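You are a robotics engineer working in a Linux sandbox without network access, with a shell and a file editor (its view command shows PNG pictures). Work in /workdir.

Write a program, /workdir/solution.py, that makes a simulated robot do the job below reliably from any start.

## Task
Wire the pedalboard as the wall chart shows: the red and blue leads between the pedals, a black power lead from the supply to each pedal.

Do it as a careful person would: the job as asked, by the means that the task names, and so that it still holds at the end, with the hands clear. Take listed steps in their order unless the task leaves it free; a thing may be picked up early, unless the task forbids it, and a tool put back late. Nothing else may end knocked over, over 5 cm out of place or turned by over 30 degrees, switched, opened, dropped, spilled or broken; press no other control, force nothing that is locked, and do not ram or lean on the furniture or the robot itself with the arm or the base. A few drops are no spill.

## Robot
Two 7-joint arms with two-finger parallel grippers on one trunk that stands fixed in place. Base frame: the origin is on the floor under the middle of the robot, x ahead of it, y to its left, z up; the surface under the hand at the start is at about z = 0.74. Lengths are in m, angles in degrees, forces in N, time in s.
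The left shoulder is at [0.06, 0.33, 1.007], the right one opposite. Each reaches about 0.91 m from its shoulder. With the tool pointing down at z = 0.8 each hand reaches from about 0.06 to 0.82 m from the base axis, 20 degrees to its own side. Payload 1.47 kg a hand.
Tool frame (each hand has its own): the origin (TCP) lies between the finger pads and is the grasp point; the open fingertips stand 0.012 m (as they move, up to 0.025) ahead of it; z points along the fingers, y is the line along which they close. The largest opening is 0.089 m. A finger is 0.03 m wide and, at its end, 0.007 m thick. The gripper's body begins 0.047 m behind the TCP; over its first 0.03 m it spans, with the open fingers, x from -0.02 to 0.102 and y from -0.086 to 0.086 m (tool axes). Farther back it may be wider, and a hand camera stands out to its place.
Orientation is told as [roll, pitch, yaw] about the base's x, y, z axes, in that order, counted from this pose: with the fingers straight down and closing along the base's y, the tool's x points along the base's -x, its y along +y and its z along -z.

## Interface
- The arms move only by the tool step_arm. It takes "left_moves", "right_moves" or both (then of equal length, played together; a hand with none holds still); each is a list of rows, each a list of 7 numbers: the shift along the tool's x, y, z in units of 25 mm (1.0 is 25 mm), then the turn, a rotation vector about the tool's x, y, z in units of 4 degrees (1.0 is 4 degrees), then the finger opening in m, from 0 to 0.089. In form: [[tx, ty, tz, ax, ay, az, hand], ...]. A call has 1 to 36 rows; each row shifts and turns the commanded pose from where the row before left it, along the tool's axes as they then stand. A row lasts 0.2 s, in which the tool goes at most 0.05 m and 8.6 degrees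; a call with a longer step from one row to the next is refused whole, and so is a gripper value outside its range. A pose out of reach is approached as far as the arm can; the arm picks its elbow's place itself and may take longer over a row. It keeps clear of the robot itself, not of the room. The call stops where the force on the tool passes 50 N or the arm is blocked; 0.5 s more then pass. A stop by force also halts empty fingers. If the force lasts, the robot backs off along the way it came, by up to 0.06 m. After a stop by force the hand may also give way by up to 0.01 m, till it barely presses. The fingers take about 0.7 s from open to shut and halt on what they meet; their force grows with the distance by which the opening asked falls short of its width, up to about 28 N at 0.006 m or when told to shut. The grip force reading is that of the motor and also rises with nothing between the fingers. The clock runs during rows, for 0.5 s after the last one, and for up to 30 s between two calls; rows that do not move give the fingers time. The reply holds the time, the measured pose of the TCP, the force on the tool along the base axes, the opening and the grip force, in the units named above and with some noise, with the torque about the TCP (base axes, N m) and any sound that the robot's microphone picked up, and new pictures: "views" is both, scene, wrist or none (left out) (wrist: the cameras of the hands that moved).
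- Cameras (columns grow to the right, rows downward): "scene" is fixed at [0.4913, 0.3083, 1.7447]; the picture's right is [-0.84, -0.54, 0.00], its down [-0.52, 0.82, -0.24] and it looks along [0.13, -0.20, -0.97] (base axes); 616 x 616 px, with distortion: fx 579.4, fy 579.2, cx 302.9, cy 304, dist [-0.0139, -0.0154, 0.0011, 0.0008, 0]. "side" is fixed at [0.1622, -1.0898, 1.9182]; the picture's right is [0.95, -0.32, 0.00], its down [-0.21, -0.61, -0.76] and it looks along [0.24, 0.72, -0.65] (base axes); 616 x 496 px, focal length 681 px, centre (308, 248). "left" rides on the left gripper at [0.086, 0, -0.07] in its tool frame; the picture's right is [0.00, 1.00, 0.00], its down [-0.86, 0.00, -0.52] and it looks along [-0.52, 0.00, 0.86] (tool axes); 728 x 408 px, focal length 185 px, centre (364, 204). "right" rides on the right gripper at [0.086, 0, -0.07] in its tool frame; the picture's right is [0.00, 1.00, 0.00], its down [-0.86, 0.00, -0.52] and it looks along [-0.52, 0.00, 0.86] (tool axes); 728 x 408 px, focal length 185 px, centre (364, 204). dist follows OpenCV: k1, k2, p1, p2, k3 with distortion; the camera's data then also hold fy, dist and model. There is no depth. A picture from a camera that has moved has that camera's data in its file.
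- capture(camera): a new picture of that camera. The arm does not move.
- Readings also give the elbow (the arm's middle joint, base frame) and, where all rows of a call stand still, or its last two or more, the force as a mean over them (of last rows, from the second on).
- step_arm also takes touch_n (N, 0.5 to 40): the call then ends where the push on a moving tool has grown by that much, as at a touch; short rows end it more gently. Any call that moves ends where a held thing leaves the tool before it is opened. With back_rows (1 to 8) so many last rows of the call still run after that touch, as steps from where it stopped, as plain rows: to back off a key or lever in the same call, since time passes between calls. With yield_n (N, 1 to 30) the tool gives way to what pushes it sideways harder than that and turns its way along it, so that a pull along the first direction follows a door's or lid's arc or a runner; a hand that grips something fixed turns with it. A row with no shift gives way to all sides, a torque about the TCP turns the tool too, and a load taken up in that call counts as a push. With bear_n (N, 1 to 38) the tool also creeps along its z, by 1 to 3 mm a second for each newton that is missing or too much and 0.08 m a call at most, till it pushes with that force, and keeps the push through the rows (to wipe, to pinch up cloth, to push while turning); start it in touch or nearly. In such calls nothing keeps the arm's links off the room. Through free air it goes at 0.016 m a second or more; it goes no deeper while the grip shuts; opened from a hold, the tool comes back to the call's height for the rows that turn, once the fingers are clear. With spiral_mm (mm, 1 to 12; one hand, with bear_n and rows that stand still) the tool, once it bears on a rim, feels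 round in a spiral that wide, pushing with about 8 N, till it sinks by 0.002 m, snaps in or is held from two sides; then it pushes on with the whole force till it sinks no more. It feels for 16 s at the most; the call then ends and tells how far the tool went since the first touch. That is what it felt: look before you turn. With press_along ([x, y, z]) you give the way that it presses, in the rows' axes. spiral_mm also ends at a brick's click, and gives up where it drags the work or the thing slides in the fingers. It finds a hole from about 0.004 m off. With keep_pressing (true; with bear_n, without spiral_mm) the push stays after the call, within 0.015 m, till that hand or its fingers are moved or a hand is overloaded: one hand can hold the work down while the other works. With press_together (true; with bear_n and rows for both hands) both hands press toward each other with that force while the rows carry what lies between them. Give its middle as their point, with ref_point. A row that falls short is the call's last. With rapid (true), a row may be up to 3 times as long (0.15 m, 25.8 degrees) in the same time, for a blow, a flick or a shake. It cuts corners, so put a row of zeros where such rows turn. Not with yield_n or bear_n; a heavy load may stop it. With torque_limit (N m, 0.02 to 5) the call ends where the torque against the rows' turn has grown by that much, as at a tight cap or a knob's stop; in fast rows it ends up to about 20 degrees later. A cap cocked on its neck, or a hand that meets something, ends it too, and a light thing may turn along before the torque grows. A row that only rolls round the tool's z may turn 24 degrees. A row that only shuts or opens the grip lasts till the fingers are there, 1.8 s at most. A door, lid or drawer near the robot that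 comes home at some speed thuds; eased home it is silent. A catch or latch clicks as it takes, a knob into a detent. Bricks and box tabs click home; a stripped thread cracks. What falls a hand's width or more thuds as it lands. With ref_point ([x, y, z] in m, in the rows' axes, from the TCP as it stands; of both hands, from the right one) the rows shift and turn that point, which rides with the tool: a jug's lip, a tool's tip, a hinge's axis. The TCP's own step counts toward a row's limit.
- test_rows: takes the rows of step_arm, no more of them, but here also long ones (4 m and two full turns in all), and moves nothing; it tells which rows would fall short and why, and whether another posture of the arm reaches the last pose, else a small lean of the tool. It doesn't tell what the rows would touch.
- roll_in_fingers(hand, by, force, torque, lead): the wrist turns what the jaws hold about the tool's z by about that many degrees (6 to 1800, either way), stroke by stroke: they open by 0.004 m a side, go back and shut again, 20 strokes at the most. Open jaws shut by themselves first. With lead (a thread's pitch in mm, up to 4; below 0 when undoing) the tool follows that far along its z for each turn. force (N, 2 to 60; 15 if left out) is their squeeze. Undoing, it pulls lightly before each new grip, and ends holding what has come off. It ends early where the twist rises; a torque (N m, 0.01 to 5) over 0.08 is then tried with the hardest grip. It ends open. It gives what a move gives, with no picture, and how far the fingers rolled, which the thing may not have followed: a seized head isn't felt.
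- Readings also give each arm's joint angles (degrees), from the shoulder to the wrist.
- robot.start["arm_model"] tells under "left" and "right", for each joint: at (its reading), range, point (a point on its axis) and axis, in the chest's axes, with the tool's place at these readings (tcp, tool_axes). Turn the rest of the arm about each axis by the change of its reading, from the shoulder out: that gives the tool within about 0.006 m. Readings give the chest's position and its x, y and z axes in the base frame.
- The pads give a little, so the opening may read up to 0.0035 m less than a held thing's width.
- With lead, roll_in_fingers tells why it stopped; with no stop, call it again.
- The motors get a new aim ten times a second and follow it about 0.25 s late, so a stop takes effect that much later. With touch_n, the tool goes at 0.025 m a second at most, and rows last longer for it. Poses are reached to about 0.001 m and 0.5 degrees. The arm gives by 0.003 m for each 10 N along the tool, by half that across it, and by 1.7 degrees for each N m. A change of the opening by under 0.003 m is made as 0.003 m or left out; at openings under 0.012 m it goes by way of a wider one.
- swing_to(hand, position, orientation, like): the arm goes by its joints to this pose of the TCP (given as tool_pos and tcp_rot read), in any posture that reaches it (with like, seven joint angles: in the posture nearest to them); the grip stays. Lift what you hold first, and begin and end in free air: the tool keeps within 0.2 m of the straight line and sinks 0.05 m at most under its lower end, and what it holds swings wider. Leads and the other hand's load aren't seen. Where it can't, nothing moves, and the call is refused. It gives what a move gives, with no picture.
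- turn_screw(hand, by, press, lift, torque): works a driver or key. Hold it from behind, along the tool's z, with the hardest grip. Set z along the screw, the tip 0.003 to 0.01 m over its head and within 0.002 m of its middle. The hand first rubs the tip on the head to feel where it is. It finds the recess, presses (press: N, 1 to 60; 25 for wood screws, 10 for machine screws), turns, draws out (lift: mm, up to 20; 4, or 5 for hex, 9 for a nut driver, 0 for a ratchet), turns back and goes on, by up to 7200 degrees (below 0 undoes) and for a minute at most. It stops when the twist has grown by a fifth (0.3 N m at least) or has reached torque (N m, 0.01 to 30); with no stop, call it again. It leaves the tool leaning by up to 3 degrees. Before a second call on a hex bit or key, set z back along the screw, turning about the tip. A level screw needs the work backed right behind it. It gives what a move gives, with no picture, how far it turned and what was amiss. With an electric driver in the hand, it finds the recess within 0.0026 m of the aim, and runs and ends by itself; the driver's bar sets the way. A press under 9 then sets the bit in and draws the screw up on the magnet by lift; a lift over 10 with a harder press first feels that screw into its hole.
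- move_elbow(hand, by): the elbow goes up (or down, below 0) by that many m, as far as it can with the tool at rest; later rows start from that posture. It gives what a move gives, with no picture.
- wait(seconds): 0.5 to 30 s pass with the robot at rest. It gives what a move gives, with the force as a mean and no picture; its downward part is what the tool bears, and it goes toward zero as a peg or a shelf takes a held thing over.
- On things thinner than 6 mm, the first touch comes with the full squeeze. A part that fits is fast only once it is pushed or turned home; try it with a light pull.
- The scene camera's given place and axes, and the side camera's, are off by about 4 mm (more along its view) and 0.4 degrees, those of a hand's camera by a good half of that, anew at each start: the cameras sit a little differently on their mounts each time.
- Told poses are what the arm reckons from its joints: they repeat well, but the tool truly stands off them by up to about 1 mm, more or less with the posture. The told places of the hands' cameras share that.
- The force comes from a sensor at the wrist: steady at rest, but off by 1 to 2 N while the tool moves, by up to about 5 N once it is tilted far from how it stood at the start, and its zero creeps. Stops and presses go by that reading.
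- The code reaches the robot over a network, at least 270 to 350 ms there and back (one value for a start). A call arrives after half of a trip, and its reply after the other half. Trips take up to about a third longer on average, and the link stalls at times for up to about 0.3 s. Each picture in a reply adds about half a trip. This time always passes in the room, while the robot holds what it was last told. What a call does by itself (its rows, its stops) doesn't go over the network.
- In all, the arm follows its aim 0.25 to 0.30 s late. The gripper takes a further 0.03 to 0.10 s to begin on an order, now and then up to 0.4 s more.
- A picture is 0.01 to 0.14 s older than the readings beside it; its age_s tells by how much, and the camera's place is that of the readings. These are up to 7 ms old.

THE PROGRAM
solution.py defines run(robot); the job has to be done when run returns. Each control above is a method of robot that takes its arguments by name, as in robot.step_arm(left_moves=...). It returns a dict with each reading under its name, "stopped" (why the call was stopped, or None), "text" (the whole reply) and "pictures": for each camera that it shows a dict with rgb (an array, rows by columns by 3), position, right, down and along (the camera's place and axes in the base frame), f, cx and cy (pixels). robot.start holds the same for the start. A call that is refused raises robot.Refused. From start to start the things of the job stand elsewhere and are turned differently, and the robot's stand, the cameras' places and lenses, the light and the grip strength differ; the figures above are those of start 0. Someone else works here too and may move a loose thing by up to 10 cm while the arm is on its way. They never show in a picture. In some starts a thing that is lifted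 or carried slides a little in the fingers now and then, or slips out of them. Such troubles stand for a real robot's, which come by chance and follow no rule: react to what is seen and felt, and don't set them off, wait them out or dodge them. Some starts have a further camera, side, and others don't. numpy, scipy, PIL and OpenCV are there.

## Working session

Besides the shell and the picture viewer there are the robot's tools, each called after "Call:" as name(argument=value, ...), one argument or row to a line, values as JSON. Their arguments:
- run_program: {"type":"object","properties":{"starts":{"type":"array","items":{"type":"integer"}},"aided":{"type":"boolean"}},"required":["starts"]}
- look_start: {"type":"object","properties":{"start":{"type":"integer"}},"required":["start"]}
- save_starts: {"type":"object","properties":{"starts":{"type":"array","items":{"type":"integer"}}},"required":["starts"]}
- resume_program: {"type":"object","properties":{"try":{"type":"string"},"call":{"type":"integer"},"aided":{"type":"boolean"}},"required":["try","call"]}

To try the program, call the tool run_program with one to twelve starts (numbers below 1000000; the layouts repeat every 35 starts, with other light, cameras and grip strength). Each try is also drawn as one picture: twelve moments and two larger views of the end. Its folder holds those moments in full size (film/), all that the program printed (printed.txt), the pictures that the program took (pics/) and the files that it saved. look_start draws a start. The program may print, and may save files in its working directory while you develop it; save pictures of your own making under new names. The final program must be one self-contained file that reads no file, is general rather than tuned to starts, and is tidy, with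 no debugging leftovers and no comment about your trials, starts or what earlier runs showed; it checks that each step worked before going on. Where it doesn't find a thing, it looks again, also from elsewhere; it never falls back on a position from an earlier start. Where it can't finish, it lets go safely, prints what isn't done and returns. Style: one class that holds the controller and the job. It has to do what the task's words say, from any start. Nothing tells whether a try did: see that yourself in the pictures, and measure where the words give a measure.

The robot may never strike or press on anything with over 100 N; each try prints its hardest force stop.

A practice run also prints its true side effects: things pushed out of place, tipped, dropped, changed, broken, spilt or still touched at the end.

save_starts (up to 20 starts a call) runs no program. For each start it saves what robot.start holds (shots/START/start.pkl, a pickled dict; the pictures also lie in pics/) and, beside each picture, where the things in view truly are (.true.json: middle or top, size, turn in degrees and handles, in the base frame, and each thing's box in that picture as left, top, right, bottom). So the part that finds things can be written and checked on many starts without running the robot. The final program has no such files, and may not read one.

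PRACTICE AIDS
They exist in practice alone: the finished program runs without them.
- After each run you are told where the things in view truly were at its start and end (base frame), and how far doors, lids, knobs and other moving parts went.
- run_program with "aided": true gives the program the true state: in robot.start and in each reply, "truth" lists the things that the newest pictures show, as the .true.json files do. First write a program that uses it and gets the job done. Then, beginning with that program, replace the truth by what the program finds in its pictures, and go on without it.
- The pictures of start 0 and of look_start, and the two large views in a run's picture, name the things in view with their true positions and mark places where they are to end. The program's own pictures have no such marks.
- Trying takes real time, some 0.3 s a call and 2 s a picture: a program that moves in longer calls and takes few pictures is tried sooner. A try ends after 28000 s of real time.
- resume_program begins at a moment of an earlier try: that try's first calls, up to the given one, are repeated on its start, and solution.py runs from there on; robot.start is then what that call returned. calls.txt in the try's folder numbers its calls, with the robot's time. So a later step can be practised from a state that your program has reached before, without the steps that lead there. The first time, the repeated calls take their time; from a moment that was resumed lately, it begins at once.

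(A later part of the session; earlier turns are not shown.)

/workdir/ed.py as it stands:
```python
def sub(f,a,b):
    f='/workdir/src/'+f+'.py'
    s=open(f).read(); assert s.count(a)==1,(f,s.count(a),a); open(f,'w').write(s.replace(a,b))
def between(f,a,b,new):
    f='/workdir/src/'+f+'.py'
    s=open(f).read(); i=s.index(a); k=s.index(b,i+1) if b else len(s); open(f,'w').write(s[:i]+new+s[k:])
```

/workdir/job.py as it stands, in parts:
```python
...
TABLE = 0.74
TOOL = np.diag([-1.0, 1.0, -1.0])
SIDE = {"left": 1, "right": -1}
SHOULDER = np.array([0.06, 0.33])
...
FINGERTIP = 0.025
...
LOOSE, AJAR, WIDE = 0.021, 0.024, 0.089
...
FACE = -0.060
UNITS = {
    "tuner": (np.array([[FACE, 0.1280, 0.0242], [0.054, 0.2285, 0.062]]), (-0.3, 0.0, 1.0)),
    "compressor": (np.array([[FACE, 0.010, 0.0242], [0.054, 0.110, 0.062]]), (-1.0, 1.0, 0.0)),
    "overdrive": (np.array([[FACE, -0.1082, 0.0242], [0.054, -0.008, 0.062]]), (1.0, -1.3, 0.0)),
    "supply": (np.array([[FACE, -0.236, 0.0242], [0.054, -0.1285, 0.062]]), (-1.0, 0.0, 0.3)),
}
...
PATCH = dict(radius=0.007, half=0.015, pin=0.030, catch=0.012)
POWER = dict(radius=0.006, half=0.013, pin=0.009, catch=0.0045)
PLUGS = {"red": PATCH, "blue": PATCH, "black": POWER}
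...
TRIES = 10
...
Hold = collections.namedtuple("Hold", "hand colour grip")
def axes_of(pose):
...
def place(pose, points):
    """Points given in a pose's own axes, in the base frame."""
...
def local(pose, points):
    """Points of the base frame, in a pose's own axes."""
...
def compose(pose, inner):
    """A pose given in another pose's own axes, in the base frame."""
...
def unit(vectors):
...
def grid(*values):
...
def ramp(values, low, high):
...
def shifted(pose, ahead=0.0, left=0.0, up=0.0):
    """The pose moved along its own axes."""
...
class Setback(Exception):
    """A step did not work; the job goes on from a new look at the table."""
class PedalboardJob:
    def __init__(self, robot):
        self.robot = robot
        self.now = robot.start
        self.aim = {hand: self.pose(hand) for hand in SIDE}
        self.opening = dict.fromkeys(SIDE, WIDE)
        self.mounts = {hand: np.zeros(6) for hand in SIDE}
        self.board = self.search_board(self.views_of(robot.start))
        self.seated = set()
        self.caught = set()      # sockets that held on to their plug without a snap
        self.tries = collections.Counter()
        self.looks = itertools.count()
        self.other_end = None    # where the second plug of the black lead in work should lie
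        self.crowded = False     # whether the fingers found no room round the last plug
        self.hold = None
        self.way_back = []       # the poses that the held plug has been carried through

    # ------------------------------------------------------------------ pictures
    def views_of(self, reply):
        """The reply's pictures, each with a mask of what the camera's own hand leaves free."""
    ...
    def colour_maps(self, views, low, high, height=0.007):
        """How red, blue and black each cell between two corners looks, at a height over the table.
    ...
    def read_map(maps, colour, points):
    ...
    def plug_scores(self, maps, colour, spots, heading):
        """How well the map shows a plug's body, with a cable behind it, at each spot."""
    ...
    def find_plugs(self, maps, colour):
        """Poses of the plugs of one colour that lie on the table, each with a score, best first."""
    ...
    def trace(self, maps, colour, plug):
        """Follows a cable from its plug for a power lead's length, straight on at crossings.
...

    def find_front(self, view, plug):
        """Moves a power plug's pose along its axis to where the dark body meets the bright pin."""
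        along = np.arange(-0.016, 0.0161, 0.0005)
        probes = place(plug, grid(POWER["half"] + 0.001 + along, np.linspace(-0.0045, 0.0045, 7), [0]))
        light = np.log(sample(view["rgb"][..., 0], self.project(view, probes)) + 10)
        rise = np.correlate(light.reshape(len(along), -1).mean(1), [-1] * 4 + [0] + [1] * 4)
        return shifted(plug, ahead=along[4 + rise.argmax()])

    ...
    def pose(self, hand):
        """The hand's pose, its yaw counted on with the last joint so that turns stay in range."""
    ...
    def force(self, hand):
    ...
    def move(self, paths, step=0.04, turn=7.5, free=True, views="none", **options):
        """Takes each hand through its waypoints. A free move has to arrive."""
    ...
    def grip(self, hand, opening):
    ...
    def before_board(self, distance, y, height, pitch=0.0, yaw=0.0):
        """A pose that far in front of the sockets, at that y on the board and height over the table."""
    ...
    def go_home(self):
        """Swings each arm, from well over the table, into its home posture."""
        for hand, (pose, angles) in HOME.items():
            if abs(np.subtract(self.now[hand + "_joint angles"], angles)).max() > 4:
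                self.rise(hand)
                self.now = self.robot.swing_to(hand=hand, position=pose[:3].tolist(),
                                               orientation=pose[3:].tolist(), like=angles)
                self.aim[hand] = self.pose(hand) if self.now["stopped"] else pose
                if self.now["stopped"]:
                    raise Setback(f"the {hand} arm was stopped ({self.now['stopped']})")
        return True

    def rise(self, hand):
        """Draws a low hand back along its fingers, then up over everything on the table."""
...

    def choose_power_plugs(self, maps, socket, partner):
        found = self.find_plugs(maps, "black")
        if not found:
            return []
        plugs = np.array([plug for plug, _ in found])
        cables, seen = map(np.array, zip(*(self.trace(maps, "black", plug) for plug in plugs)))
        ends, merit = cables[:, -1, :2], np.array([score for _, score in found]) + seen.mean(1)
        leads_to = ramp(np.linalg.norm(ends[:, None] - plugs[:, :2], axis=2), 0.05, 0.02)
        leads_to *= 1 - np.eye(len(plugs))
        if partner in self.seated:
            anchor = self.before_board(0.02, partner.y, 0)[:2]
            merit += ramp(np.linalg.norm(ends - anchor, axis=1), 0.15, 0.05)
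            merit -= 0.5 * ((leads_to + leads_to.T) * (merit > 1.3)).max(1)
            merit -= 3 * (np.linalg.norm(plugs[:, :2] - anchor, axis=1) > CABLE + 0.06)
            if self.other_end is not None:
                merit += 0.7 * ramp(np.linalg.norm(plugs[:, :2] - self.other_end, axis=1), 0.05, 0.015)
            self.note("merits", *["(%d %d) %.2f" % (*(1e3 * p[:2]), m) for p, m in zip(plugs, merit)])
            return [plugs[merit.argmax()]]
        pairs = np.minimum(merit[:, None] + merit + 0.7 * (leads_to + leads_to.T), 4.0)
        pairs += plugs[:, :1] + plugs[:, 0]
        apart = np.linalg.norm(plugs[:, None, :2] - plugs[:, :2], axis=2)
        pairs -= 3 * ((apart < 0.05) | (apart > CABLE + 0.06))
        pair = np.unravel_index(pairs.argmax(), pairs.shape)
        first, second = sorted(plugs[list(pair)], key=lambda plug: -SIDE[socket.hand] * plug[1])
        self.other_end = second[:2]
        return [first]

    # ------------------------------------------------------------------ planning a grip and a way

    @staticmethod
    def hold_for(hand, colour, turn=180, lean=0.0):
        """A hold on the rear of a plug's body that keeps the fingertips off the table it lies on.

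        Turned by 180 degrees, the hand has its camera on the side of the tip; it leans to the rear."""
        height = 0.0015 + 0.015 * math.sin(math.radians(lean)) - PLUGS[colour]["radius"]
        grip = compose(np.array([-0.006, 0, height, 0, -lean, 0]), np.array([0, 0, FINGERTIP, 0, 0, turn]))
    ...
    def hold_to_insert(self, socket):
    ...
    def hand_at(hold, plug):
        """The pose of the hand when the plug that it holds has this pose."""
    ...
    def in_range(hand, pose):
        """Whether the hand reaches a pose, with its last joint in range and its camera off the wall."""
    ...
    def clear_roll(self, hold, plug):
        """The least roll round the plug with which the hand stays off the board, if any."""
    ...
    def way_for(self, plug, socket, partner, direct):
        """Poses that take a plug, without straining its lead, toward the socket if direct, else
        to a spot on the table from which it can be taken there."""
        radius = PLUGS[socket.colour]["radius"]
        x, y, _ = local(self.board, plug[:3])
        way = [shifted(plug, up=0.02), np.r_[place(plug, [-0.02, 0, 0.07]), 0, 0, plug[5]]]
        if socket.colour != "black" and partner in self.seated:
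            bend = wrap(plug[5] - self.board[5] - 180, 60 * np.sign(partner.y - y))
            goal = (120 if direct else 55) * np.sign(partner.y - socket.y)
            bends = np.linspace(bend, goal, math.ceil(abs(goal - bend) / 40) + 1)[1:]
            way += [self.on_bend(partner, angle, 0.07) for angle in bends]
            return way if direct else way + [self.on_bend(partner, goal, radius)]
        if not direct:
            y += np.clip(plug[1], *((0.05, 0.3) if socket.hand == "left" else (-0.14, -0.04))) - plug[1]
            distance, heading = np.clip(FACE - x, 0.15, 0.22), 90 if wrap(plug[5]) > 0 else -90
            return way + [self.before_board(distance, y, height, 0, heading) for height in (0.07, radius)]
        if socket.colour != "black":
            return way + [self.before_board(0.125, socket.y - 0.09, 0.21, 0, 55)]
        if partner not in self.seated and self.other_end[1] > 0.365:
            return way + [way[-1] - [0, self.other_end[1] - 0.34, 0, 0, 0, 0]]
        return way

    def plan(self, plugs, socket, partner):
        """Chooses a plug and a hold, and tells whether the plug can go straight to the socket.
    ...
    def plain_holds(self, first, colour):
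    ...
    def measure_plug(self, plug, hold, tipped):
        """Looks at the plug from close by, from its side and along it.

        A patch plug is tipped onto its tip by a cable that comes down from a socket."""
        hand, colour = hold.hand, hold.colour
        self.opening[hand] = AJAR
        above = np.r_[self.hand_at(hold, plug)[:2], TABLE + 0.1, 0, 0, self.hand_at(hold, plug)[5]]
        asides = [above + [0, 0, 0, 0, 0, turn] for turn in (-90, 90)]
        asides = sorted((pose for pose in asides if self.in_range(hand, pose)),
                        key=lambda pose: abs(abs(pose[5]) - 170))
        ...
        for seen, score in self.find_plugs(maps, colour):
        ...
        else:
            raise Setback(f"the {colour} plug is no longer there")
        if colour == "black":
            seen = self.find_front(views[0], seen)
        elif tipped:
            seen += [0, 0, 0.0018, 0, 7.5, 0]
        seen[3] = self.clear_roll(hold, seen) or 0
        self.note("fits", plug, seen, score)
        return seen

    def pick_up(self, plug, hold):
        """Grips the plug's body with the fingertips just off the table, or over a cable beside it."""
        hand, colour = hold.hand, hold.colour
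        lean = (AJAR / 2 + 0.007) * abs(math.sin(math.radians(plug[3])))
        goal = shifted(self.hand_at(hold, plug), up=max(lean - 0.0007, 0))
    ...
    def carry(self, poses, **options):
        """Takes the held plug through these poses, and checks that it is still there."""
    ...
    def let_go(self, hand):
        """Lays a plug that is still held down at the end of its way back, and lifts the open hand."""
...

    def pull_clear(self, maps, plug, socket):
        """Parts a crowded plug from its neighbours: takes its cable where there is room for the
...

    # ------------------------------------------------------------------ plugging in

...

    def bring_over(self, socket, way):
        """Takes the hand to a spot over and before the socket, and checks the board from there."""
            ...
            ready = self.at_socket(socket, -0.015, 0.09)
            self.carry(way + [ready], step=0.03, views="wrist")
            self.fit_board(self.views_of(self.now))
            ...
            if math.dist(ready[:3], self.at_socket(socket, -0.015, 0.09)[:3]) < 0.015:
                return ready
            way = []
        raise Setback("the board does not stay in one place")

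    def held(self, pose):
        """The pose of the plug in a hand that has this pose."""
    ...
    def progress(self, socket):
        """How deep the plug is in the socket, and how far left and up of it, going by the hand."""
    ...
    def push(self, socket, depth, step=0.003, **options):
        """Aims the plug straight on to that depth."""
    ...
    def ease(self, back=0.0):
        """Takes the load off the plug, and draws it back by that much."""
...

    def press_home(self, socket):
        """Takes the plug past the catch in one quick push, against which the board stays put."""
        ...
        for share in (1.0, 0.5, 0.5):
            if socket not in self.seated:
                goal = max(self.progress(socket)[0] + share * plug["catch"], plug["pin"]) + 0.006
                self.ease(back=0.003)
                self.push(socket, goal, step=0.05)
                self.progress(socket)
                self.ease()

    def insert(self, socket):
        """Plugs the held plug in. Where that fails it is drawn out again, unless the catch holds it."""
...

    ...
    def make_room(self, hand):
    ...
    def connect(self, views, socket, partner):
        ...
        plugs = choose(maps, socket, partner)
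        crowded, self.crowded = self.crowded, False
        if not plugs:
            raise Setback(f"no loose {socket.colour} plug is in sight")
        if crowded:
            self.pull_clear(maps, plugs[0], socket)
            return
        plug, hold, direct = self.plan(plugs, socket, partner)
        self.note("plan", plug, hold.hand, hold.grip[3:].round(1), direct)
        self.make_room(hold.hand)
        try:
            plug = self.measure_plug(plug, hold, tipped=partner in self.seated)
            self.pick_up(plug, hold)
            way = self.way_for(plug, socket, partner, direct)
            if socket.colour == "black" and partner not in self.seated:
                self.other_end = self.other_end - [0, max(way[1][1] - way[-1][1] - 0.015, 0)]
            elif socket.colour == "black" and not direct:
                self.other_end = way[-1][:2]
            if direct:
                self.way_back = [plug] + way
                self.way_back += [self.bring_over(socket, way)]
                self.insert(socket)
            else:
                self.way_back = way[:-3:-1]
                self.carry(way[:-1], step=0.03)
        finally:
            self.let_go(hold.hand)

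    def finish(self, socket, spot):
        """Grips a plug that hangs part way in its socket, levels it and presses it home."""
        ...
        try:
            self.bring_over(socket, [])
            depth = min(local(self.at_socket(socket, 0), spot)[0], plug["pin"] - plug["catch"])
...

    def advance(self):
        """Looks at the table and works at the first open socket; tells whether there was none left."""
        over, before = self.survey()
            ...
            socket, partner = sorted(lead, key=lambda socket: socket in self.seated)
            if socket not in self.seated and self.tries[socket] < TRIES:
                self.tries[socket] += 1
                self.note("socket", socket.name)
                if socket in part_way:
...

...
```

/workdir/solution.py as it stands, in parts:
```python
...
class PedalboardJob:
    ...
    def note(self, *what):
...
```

View /workdir/view/a.png

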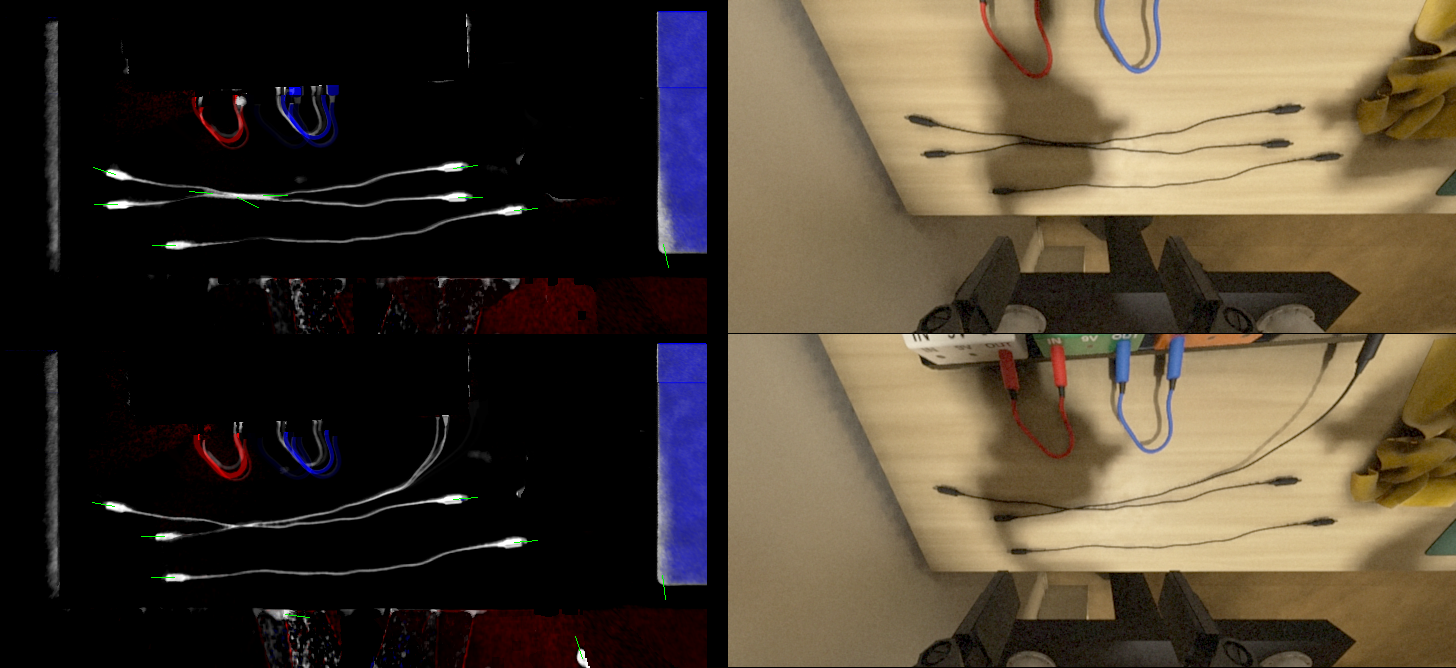

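```bash
cd /workdir && cp -r src src_v4 && python - <<'E'
from ed import *
sub('a_init','''        self.other_end = None    # where the second plug of the black lead in work should lie
''','''        self.other_end = None    # where the loose plug of the black lead in work was last known
        self.strangers = []      # black plugs that did not follow when that lead was tugged
        self.blanks = []         # places where a close look found no plug
''')
sub('b_see','''    def find_front(self''','''    def find_cable(self, maps, near):
        """The pose of a hidden power plug, close to near, behind which a cable is best seen."""
        tail = grid(np.arange(-0.065, -0.019, 0.003), [0], [0])
        changes = grid((-0.02, 0), np.arange(-0.024, 0.025, 0.003), [0], [0], [0], range(-45, 46, 9))
        return max((compose(near, change) for change in changes),
                   key=lambda pose: self.read_map(maps, "black", place(pose, tail)[None]).mean())

    def find_front(self''')
between('d_job','    def choose_power_plugs','    # ------------------------------------------------------------------ planning','''    def choose_power_plugs(self, maps, socket, partner):
        """A lead's first plug is one on the right; its second has to be known as the other end."""
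        anchor, options = self.before_board(0.02, partner.y, 0)[:2], []
        for plug, score in self.find_plugs(maps, "black"):
            cable, seen = self.trace(maps, "black", plug)
            merit = 2 * min(score, 0.6) + seen.mean()
            merit -= 0.5 * sum(math.dist(plug[:2], blank[:2]) < 0.02 for blank in self.blanks)
            if partner in self.seated:
                ahead, left, _ = local(self.other_end, plug[:3])
                merit += 2.5 * ramp(math.hypot(ahead + 0.005, 2 * left), 0.06, 0.01)
                merit += ramp(math.dist(cable[-1, :2], anchor), 0.15, 0.05)
                merit -= 3 * any(math.dist(plug[:2], other[:2]) < 0.011 for other in self.strangers)
            else:
                merit += plug[0] - 1.5 * ramp(plug[1], 0.1, 0.2)
            options.append((merit, plug))
        self.note("merits", *["(%d %d) %.2f" % (*(1e3 * p[:2]), m) for m, p in sorted(options, key=lambda o: -o[0])])
        merit, plug = max(options, key=lambda option: option[0], default=(0.0, None))
        if partner not in self.seated:
            return [plug] if options else []
        if merit < 2.5:
            self.crowded = True
            return [self.find_cable(maps, self.other_end)]
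        self.other_end = plug
        return [plug]

''')
sub('d_job','''        if partner not in self.seated and self.other_end[1] > 0.365:
            return way + [way[-1] - [0, self.other_end[1] - 0.34, 0, 0, 0, 0]]
''','')
sub('d_job','''        else:
            raise Setback(f"the {colour} plug is no longer there")
''','''        else:
            self.blanks.append(plug)
            raise Setback(f"the {colour} plug is no longer there")
''')
sub('d_job','''        seen[3] = self.clear_roll(hold, seen) or 0
        self.note("fits", plug, seen, score)
        return seen
''','''        self.note("fits", plug, seen, score)
        roll = self.clear_roll(hold, seen)
        if roll is None:
            self.crowded = True
            raise Setback(f"the {colour} plug lies too close to the board")
        return seen + [0, 0, 0, roll, 0, 0]
''')
sub('d_job','''                self.way_back = []
                raise Setback(f"the {colour} plug slipped''','''                plug = self.held(self.pose(hand))
                self.way_back, self.other_end = [], np.r_[plug[:2], TABLE + POWER["radius"], 0, 0, plug[5]]
                raise Setback(f"the {colour} plug slipped''')
between('d_job','    def pull_clear','    # ------------------------------------------------------------------ plugging in','''    def tug(self, socket, partner):
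        """Draws the held power lead to the right till the left camera sees which plug follows, and
        that plug lies within reach of the left hand and of the socket."""
        def watch():
            views = self.views_of({**self.now, **self.robot.capture(camera="left")})
            return self.colour_maps(views, (self.board[0] - 0.45, -0.2), (self.board[0] + 0.05, 0.56))

        anchor, before, stride = self.before_board(0.02, socket.y, 0), watch(), 0.05
        for _ in range(7):
            plug = self.way_back[-1] - [0, stride, 0, 0, 0, 0]
            if plug[1] < -0.46 or not self.in_range(socket.hand, self.hand_at(self.hold, plug)):
                break
            self.way_back.append(plug)
            self.carry([plug], step=0.02)
            followers, self.strangers, stride = [], [], 0.04
            for other, score in self.find_plugs(watch(), "black"):
                earlier = self.plug_scores(before, "black", other[:3] + 0.002 * grid((-1, 0, 1), (-1, 0, 1), [0]), other[5]).max()
                self.note("watch", other, score, earlier, math.dist(other[:2], plug[:2]))
                if earlier > score - 0.15:
                    self.strangers.append(other)
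                elif score - max(earlier, 0) > 0.3 and 0.43 < math.dist(other[:2], plug[:2]) < 0.55:
                    followers.append(other)
            if followers:
                self.other_end = followers[0]
                excess = max(math.dist(self.other_end[:2], anchor[:2]) - 0.455, self.other_end[1] - 0.36)
                self.note("follower", self.other_end, excess)
                if excess < 0:
                    return
                stride = excess + 0.012
        raise Setback("no plug was seen to follow the black lead")

    def pull_clear(self, maps, plug, socket):
        """Parts a crowded plug from its neighbours: takes its cable where there is room for the
        fingers and draws it out. A power plug that crowds a patch plug goes in its stead."""
        colour = socket.colour
        for other, score in self.find_plugs(maps, "black") if colour != "black" else ():
            if score > 0.4 and math.dist(other[:2], plug[:2]) < 0.045:
                plug, colour = other, "black"
                break
        beside = grid(np.linspace(-0.021, 0.021, 8), np.outer((-1, 1), np.arange(0.007, 0.02, 0.003)).flat, [0])
        options = []
        for spot, seen in list(zip(*self.trace(maps, colour, plug)))[6:30]:
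            (x, y, height), length = local(self.board, spot[:3]), math.dist(spot[:2], plug[:2])
            out = self.before_board(FACE - x if FACE - x > 0.13 else 0.15 + 0.6 * length, y, height, 0, spot[5])
            way = [spot, out, shifted(out, ahead=-0.07)]
            clutter = sum(self.read_map(maps, kind, place(spot, beside)[None]).mean() for kind in PLUGS)
            options += [(clutter + length, length, hold, way)
                        for hold in self.plain_holds(socket.hand, colour)
                        if seen and all(self.in_range(hold.hand, self.hand_at(hold, pose))
                                        and self.clear_roll(hold, pose) == 0 for pose in way)][:1]
        if not options:
            return False
        _, length, hold, way = min(options, key=lambda option: option[0])
        hand, spot = hold.hand, way[0]
        low, *way = (self.hand_at(hold, pose) for pose in way)
        self.note("pull", plug, spot, hand, len(options))
        self.make_room(hand)
        self.opening[hand] = LOOSE
        try:
            self.move({hand: [shifted(low, up=0.12), shifted(low, up=0.02)]}, step=0.03)
            self.move({hand: [shifted(low, up=-0.001)]}, step=0.003, free=False, touch_n=4)
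            self.note("pulling", self.pose(hand) - low)
            width = self.grip(hand, 0.0)
            self.note("pulling", width)
            if width < 0.001:
                raise Setback(f"the fingers missed the {colour} cable")
            self.move({hand: [shifted(low, up=0.01)]})
            self.move({hand: [shifted(pose, up=0.01) for pose in way]}, step=0.005, free=False, touch_n=5)
            self.note("pulled", self.pose(hand) - way[-1], self.now[hand + "_grip_width"])
            for end in np.linspace(low[:2], way[0][:2], 10), np.linspace(way[0][:2], self.pose(hand)[:2], 10):
                pass
            end = self.pose(hand)[:2]
            toward = unit(plug[:2] - end)
            self.other_end = np.r_[end + length * toward, plug[2], 0, 0, math.degrees(math.atan2(*toward[::-1]))]
        finally:
            self.let_go(hand)
        return True

''')
sub('d_job','''            for end in np.linspace(low[:2], way[0][:2], 10), np.linspace(way[0][:2], self.pose(hand)[:2], 10):
                pass
''','')
between('d_job','    def press_home','    def insert','''    def hold_board(self, socket):
        """Presses the board down with the shut right hand on the supply, clear of the left hand."""
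        top = self.before_board(-0.03, min(-0.15, socket.y - 0.19), UNITS["supply"][0][1, 2], 0, self.board[5])
        top[3:5] = 10, -20 * ramp(math.dist(top[:2] * [1, -1], SHOULDER), 0.66, 0.76)
        touch = self.hand_at(Hold("right", None, np.array([0, 0, FINGERTIP, 0, 0, 180])), top)
        self.opening["right"] = 0.0
        self.move({"right": [touch + [0, 0, height, 0, 0, 0] for height in (0.1, 0.015)]})
        self.move({"right": [touch - [0, 0, 0.02, 0, 0, 0]]}, step=0.004, free=False, touch_n=4)
        self.note("holding", touch, self.pose("right") - touch)
        if not self.now["stopped"]:
            raise Setback("the right hand did not find the top of the supply")
        down = -(axes_of(self.pose("right")) @ TOOL)[2]
        self.now = self.robot.step_arm(right_moves=[[0.0] * 7] * 3, bear_n=28, keep_pressing=True,
                                       press_along=down.tolist())
        self.aim["right"] = self.pose("right")
        self.note("holding", self.pose("right") - touch, self.force("right"), self.now["stopped"])

    def press_home(self, socket):
        """Takes the plug past the catch with a quick push, against which the board stays put;
        for the stiffer catch of a patch plug the other hand holds it down."""
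        plug = PLUGS[socket.colour]
        if plug is PATCH and socket not in self.seated:
            self.hold_board(socket)
        for share in (1.0, 0.5, 0.5):
            if socket not in self.seated:
                goal = max(self.progress(socket)[0] + share * plug["catch"], plug["pin"]) + 0.006
                self.ease(back=0.003)
                self.push(socket, goal, step=0.05)
                self.progress(socket)
                self.note("holding", self.force("right"))
                self.ease()

''')
between('d_job','        crowded, self.crowded = self.crowded, False','    def finish','''        crowded, self.crowded = self.crowded, False
        if not plugs:
            raise Setback(f"no loose {socket.colour} plug is in sight")
        cramped = socket.colour == "black" and self.clear_roll(self.hold_to_insert(socket), plugs[0]) != 0
        if (crowded or cramped) and self.pull_clear(maps, plugs[0], socket):
            return
        plug, hold, direct = self.plan(plugs, socket, partner)
        self.note("plan", plug, hold.hand, hold.grip[3:].round(1), direct)
        self.make_room(hold.hand)
        try:
            plug = self.measure_plug(plug, hold, tipped=partner in self.seated)
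            self.pick_up(plug, hold)
            way = self.way_for(plug, socket, partner, direct)
            if direct:
                self.way_back = [plug] + way
                self.carry(way, step=0.03)
                if socket.colour == "black" and partner not in self.seated:
                    self.tug(socket, partner)
                self.way_back.append(self.bring_over(socket))
                self.insert(socket)
            else:
                self.way_back, self.other_end = way[:-3:-1], way[-1]
                self.carry(way[:-1], step=0.03)
        finally:
            self.let_go(hold.hand)

''')
sub('d_job','def bring_over(self, socket, way):','def bring_over(self, socket):')
sub('d_job','self.carry(way + [ready], step=0.03, views="wrist")','self.carry([ready], step=0.03, views="wrist")')
sub('d_job','''                return ready
            way = []
''','''                return ready
''')
sub('d_job','self.bring_over(socket, [])','self.bring_over(socket)')
sub('d_job','''            self.rise(hand)

''','''            for low in sorted(SIDE, key=lambda other: other != hand):
                self.rise(low)

''')
sub('d_job','''            if socket not in self.seated and self.tries[socket] < TRIES:
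                self.tries[socket] += 1
''','''            if socket not in self.seated:
                if self.tries[socket] == TRIES:
                    break
                self.tries[socket] += 1
''')
sub('d_job','tells whether there was none left."""','tells whether the work is over."""')
E
sed -n '/def let_go/,/def tug/p' src/d_job.py; python mk.py job.py && python mk.py solution.py dev1 && python -c "import solution"
```

```text
    def let_go(self, hand):
        """Lays a plug that is still held down at the end of its way back, and lifts the open hand."""
        way, self.way_back = self.way_back[::-1], []
        try:
            if way[1:]:
                self.carry(way[:-1], step=0.02, free=False)
            if way:
                self.carry(way[-1:], step=0.003, free=False, touch_n=4)
        finally:
            if self.opening[hand] == 0:
                self.grip(hand, LOOSE)
            for low in sorted(SIDE, key=lambda other: other != hand):
                self.rise(low)

    def tug(self, socket, partner):
```

```bash
cd /workdir && wc -l src/* && cat src/a_head* src/a_init* src/c_move*
```

```text
  127 src/a_head.py
   19 src/a_init.py
  291 src/b_see.py
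   79 src/c_move.py
  541 src/d_job.py
   22 src/dev0.py
   34 src/dev1.py
   23 src/exp1.py
   29 src/exp2.py
   21 src/exp3.py
   18 src/exp4.py
 1204 total
"""Wires the pedalboard: two patch leads between the pedals, a power lead to each pedal."""
import collections
import itertools
import math

import cv2
import numpy as np
from scipy.ndimage import map_coordinates
from scipy.spatial.transform import Rotation

# A pose is [x, y, z, roll, pitch, yaw] in m and degrees. A hand's own axes are x ahead (away
# from its camera), y left, z up; a plug's x points to its tip; the board's x points from the
# sockets to its back, with the origin on the table under its middle.
TABLE = 0.74
TOOL = np.diag([-1.0, 1.0, -1.0])
SIDE = {"left": 1, "right": -1}
SHOULDER = np.array([0.06, 0.33])
REACH = 0.7
WALL = 0.485
FINGERTIP = 0.025
FINGER_FLANK = ((0.0, 0.007), (0.012, 0.01), (0.025, 0.013), (0.046, 0.018), (0.054, 0.025),
                (0.061, 0.032), (0.075, 0.04))   # height over the tip, thickness there
CAMERA_HOUSING = (0.102, 0.04, 0.072)            # ahead, to each side, over the fingertips
LOOSE, AJAR, WIDE = 0.021, 0.024, 0.089

# Where each hand waits, with joint angles that keep the elbow in from the wall on the left.
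HOME = {"left": (np.array([0.58, 0.31, 0.98, 0, 0, 180]), [69, 45, -91, 100, 46, 83, -29]),
        "right": (np.array([0.62, -0.38, 0.98, 0, 0, -180]), [-25, 19, 24, 92, -8, 70, 0])}

# The board: each unit's box, and a mix of red, green and blue in which the unit stands out.
FACE = -0.060
UNITS = {
    "tuner": (np.array([[FACE, 0.1280, 0.0242], [0.054, 0.2285, 0.062]]), (-0.3, 0.0, 1.0)),
    "compressor": (np.array([[FACE, 0.010, 0.0242], [0.054, 0.110, 0.062]]), (-1.0, 1.0, 0.0)),
    "overdrive": (np.array([[FACE, -0.1082, 0.0242], [0.054, -0.008, 0.062]]), (1.0, -1.3, 0.0)),
    "supply": (np.array([[FACE, -0.236, 0.0242], [0.054, -0.1285, 0.062]]), (-1.0, 0.0, 0.3)),
}
BOARD_SOLIDS = np.array([
    [[-0.061, -0.250, 0.0], [0.063, 0.247, 0.025]],    # base
    [[FACE, -0.237, 0.02], [0.055, 0.229, 0.063]],     # units
    [[-0.040, -0.108, 0.06], [0.050, 0.229, 0.078]],   # knobs and switches
])
BOARD_SHADOW = np.array([[-0.078, -0.25, 0.0], [0.063, 0.247, 0.007]])
SOCKET_HEIGHT = 0.042

# The wall chart, one lead a line in working order. A socket has its y on the board, the colour
# of its lead and the hand that plugs it.
Socket = collections.namedtuple("Socket", "name y colour hand")
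WIRING = (
    (Socket("tuner OUT", 0.1453, "red", "left"), Socket("compressor IN", 0.0931, "red", "left")),
    (Socket("compressor OUT", 0.0269, "blue", "left"), Socket("overdrive IN", -0.025, "blue", "left")),
    (Socket("supply 3", -0.2164, "black", "right"), Socket("tuner 9V", 0.1785, "black", "left")),
    (Socket("supply 2", -0.182, "black", "right"), Socket("compressor 9V", 0.06, "black", "left")),
    (Socket("supply 1", -0.1477, "black", "right"), Socket("overdrive 9V", -0.058, "black", "left")),
)

# Plugs: the body's radius and half length, the pin's length, and the last stretch of it that a
# socket's catch resists.
PATCH = dict(radius=0.007, half=0.015, pin=0.030, catch=0.012)
POWER = dict(radius=0.006, half=0.013, pin=0.009, catch=0.0045)
PLUGS = {"red": PATCH, "blue": PATCH, "black": POWER}
CABLE = 0.48
STIFFNESS = 2500.0
CELL = 0.0015
TRIES = 10

# How a hand holds a plug: grip is the hand's pose in the plug's axes.
Hold = collections.namedtuple("Hold", "hand colour grip")


def axes_of(pose):
    return Rotation.from_euler("xyz", pose[3:], degrees=True).as_matrix()


def place(pose, points):
    """Points given in a pose's own axes, in the base frame."""
    return np.asarray(points) @ axes_of(pose).T + pose[:3]


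def local(pose, points):
    """Points of the base frame, in a pose's own axes."""
    return (np.asarray(points) - pose[:3]) @ axes_of(pose)


def compose(pose, inner):
    """A pose given in another pose's own axes, in the base frame."""
    turn = Rotation.from_matrix(axes_of(pose) @ axes_of(inner))
    return np.r_[place(pose, inner[:3]), turn.as_euler("xyz", degrees=True)]


def inverse(pose):
    turn = Rotation.from_matrix(axes_of(pose).T)
    return np.r_[local(pose, np.zeros(3)), turn.as_euler("xyz", degrees=True)]


def wrap(angle, middle=0.0):
    return (angle - middle + 180.0) % 360.0 - 180.0 + middle


def unit(vectors):
    return vectors / np.maximum(np.linalg.norm(vectors, axis=-1, keepdims=True), 1e-12)


def grid(*values):
    return np.array(list(itertools.product(*values)), float)


def sample(image, pixels):
    return map_coordinates(image, [pixels[..., 1], pixels[..., 0]], order=1)


def warp(image, pixels):
    pixels = pixels.astype(np.float32)
    return cv2.remap(image, pixels[..., 0], pixels[..., 1], cv2.INTER_LINEAR)


def ramp(values, low, high):
    return np.clip((values - low) / (high - low), 0.0, 1.0)


def shifted(pose, ahead=0.0, left=0.0, up=0.0):
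    """The pose moved along its own axes."""
    return np.r_[place(pose, [ahead, left, up]), pose[3:]]


class Setback(Exception):
    """A step did not work; the job goes on from a new look at the table."""
class PedalboardJob:
    def __init__(self, robot):
        self.robot = robot
        self.now = robot.start
        self.aim = {hand: self.pose(hand) for hand in SIDE}
        self.opening = dict.fromkeys(SIDE, WIDE)
        self.mounts = {hand: np.zeros(6) for hand in SIDE}
        self.board = self.search_board(self.views_of(robot.start))
        self.seated = set()
        self.caught = set()      # sockets that held on to their plug without a snap
        self.tries = collections.Counter()
        self.looks = itertools.count()
        self.other_end = None    # where the loose plug of the black lead in work was last known
        self.strangers = []      # black plugs that did not follow when that lead was tugged
        self.blanks = []         # places where a close look found no plug
        self.crowded = False     # whether the fingers found no room round the last plug
        self.hold = None
        self.way_back = []       # the poses that the held plug has been carried through

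    # ------------------------------------------------------------------ moving

    def pose(self, hand):
        """The hand's pose, its yaw counted on with the last joint so that turns stay in range."""
        pose = np.r_[self.now[hand + "_tool_pos"], self.now[hand + "_tcp_rot"]]
        pose[5] = wrap(pose[5], SIDE[hand] * (self.now[hand + "_joint angles"][6] + 175))
        return pose

    def force(self, hand):
        return np.array(self.now[hand + "_wrist_force"], float)

    def rows(self, hand, waypoints, step, turn):
        rows, here = [], self.aim[hand]
        for goal in waypoints:
            way = goal - here
            count = math.ceil(max(np.linalg.norm(way[:3]) / step, np.linalg.norm(way[3:]) / turn, 1))
            for there in np.linspace(here, goal, count + 1)[1:]:
                axes = axes_of(here) @ TOOL
                spin = Rotation.from_matrix(axes.T @ axes_of(there) @ TOOL).as_rotvec()
                row = [*((there - here)[:3] @ axes / 0.025), *(np.degrees(spin) / 4), self.opening[hand]]
                rows.append([float(value) for value in row])
                here = there
        return rows

    def move(self, paths, step=0.04, turn=7.5, free=True, views="none", **options):
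        """Takes each hand through its waypoints. A free move has to arrive."""
        moves = {hand: self.rows(hand, path, step, turn) for hand, path in paths.items()}
        count = max(map(len, moves.values()))
        for hand, rows in moves.items():
            rows += [[0.0] * 6 + [self.opening[hand]]] * (count - len(rows))
        for first in range(0, count, 36):
            self.now = self.robot.step_arm(
                **{hand + "_moves": rows[first:first + 36] for hand, rows in moves.items()},
                views=views if first + 36 >= count else "none", **options)
            if self.now["stopped"]:
                break
        late = []
        for hand, path in paths.items():
            short = path[-1] - self.pose(hand)
            far = np.linalg.norm(short[:3]) > 0.008 or np.linalg.norm(short[3:]) > 4
            if self.now["stopped"] or (free and far):
                self.aim[hand] = self.pose(hand)
                late.append(hand)
            else:
                self.aim[hand] = path[-1] - (0.3 * short if free else 0)
        if free and late:
            raise Setback(f"the {' and '.join(late)} hand did not arrive ({self.now['stopped']})")

    def grip(self, hand, opening):
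        self.opening[hand] = opening
        self.now = self.robot.step_arm(**{hand + "_moves": [[0.0] * 6 + [opening]]})
        return self.now[hand + "_grip_width"]

    def look(self, paths):
        self.move(paths, views="wrist")
        return self.views_of(self.now)

    def before_board(self, distance, y, height, pitch=0.0, yaw=0.0):
        """A pose that far in front of the sockets, at that y on the board and height over the table."""
        return np.r_[place(self.board, [FACE - distance, y, height]), 0, pitch, yaw]

    def go_home(self):
        """Swings each arm, from well over the table, into its home posture."""
        for hand, (pose, angles) in HOME.items():
            if abs(np.subtract(self.now[hand + "_joint angles"], angles)).max() > 4:
                self.rise(hand)
                self.now = self.robot.swing_to(hand=hand, position=pose[:3].tolist(),
                                               orientation=pose[3:].tolist(), like=angles)
                self.aim[hand] = self.pose(hand) if self.now["stopped"] else pose
                if self.now["stopped"]:
                    raise Setback(f"the {hand} arm was stopped ({self.now['stopped']})")
        return True

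    def rise(self, hand):
        """Draws a low hand back along its fingers, then up over everything on the table."""
        if self.aim[hand][2] < TABLE + 0.17:
            clear = shifted(self.aim[hand], up=0.04)
            above = np.r_[clear[:2], TABLE + 0.2, 0, 0, clear[5]]
            self.move({hand: [clear, above]}, step=0.025, free=False)
```

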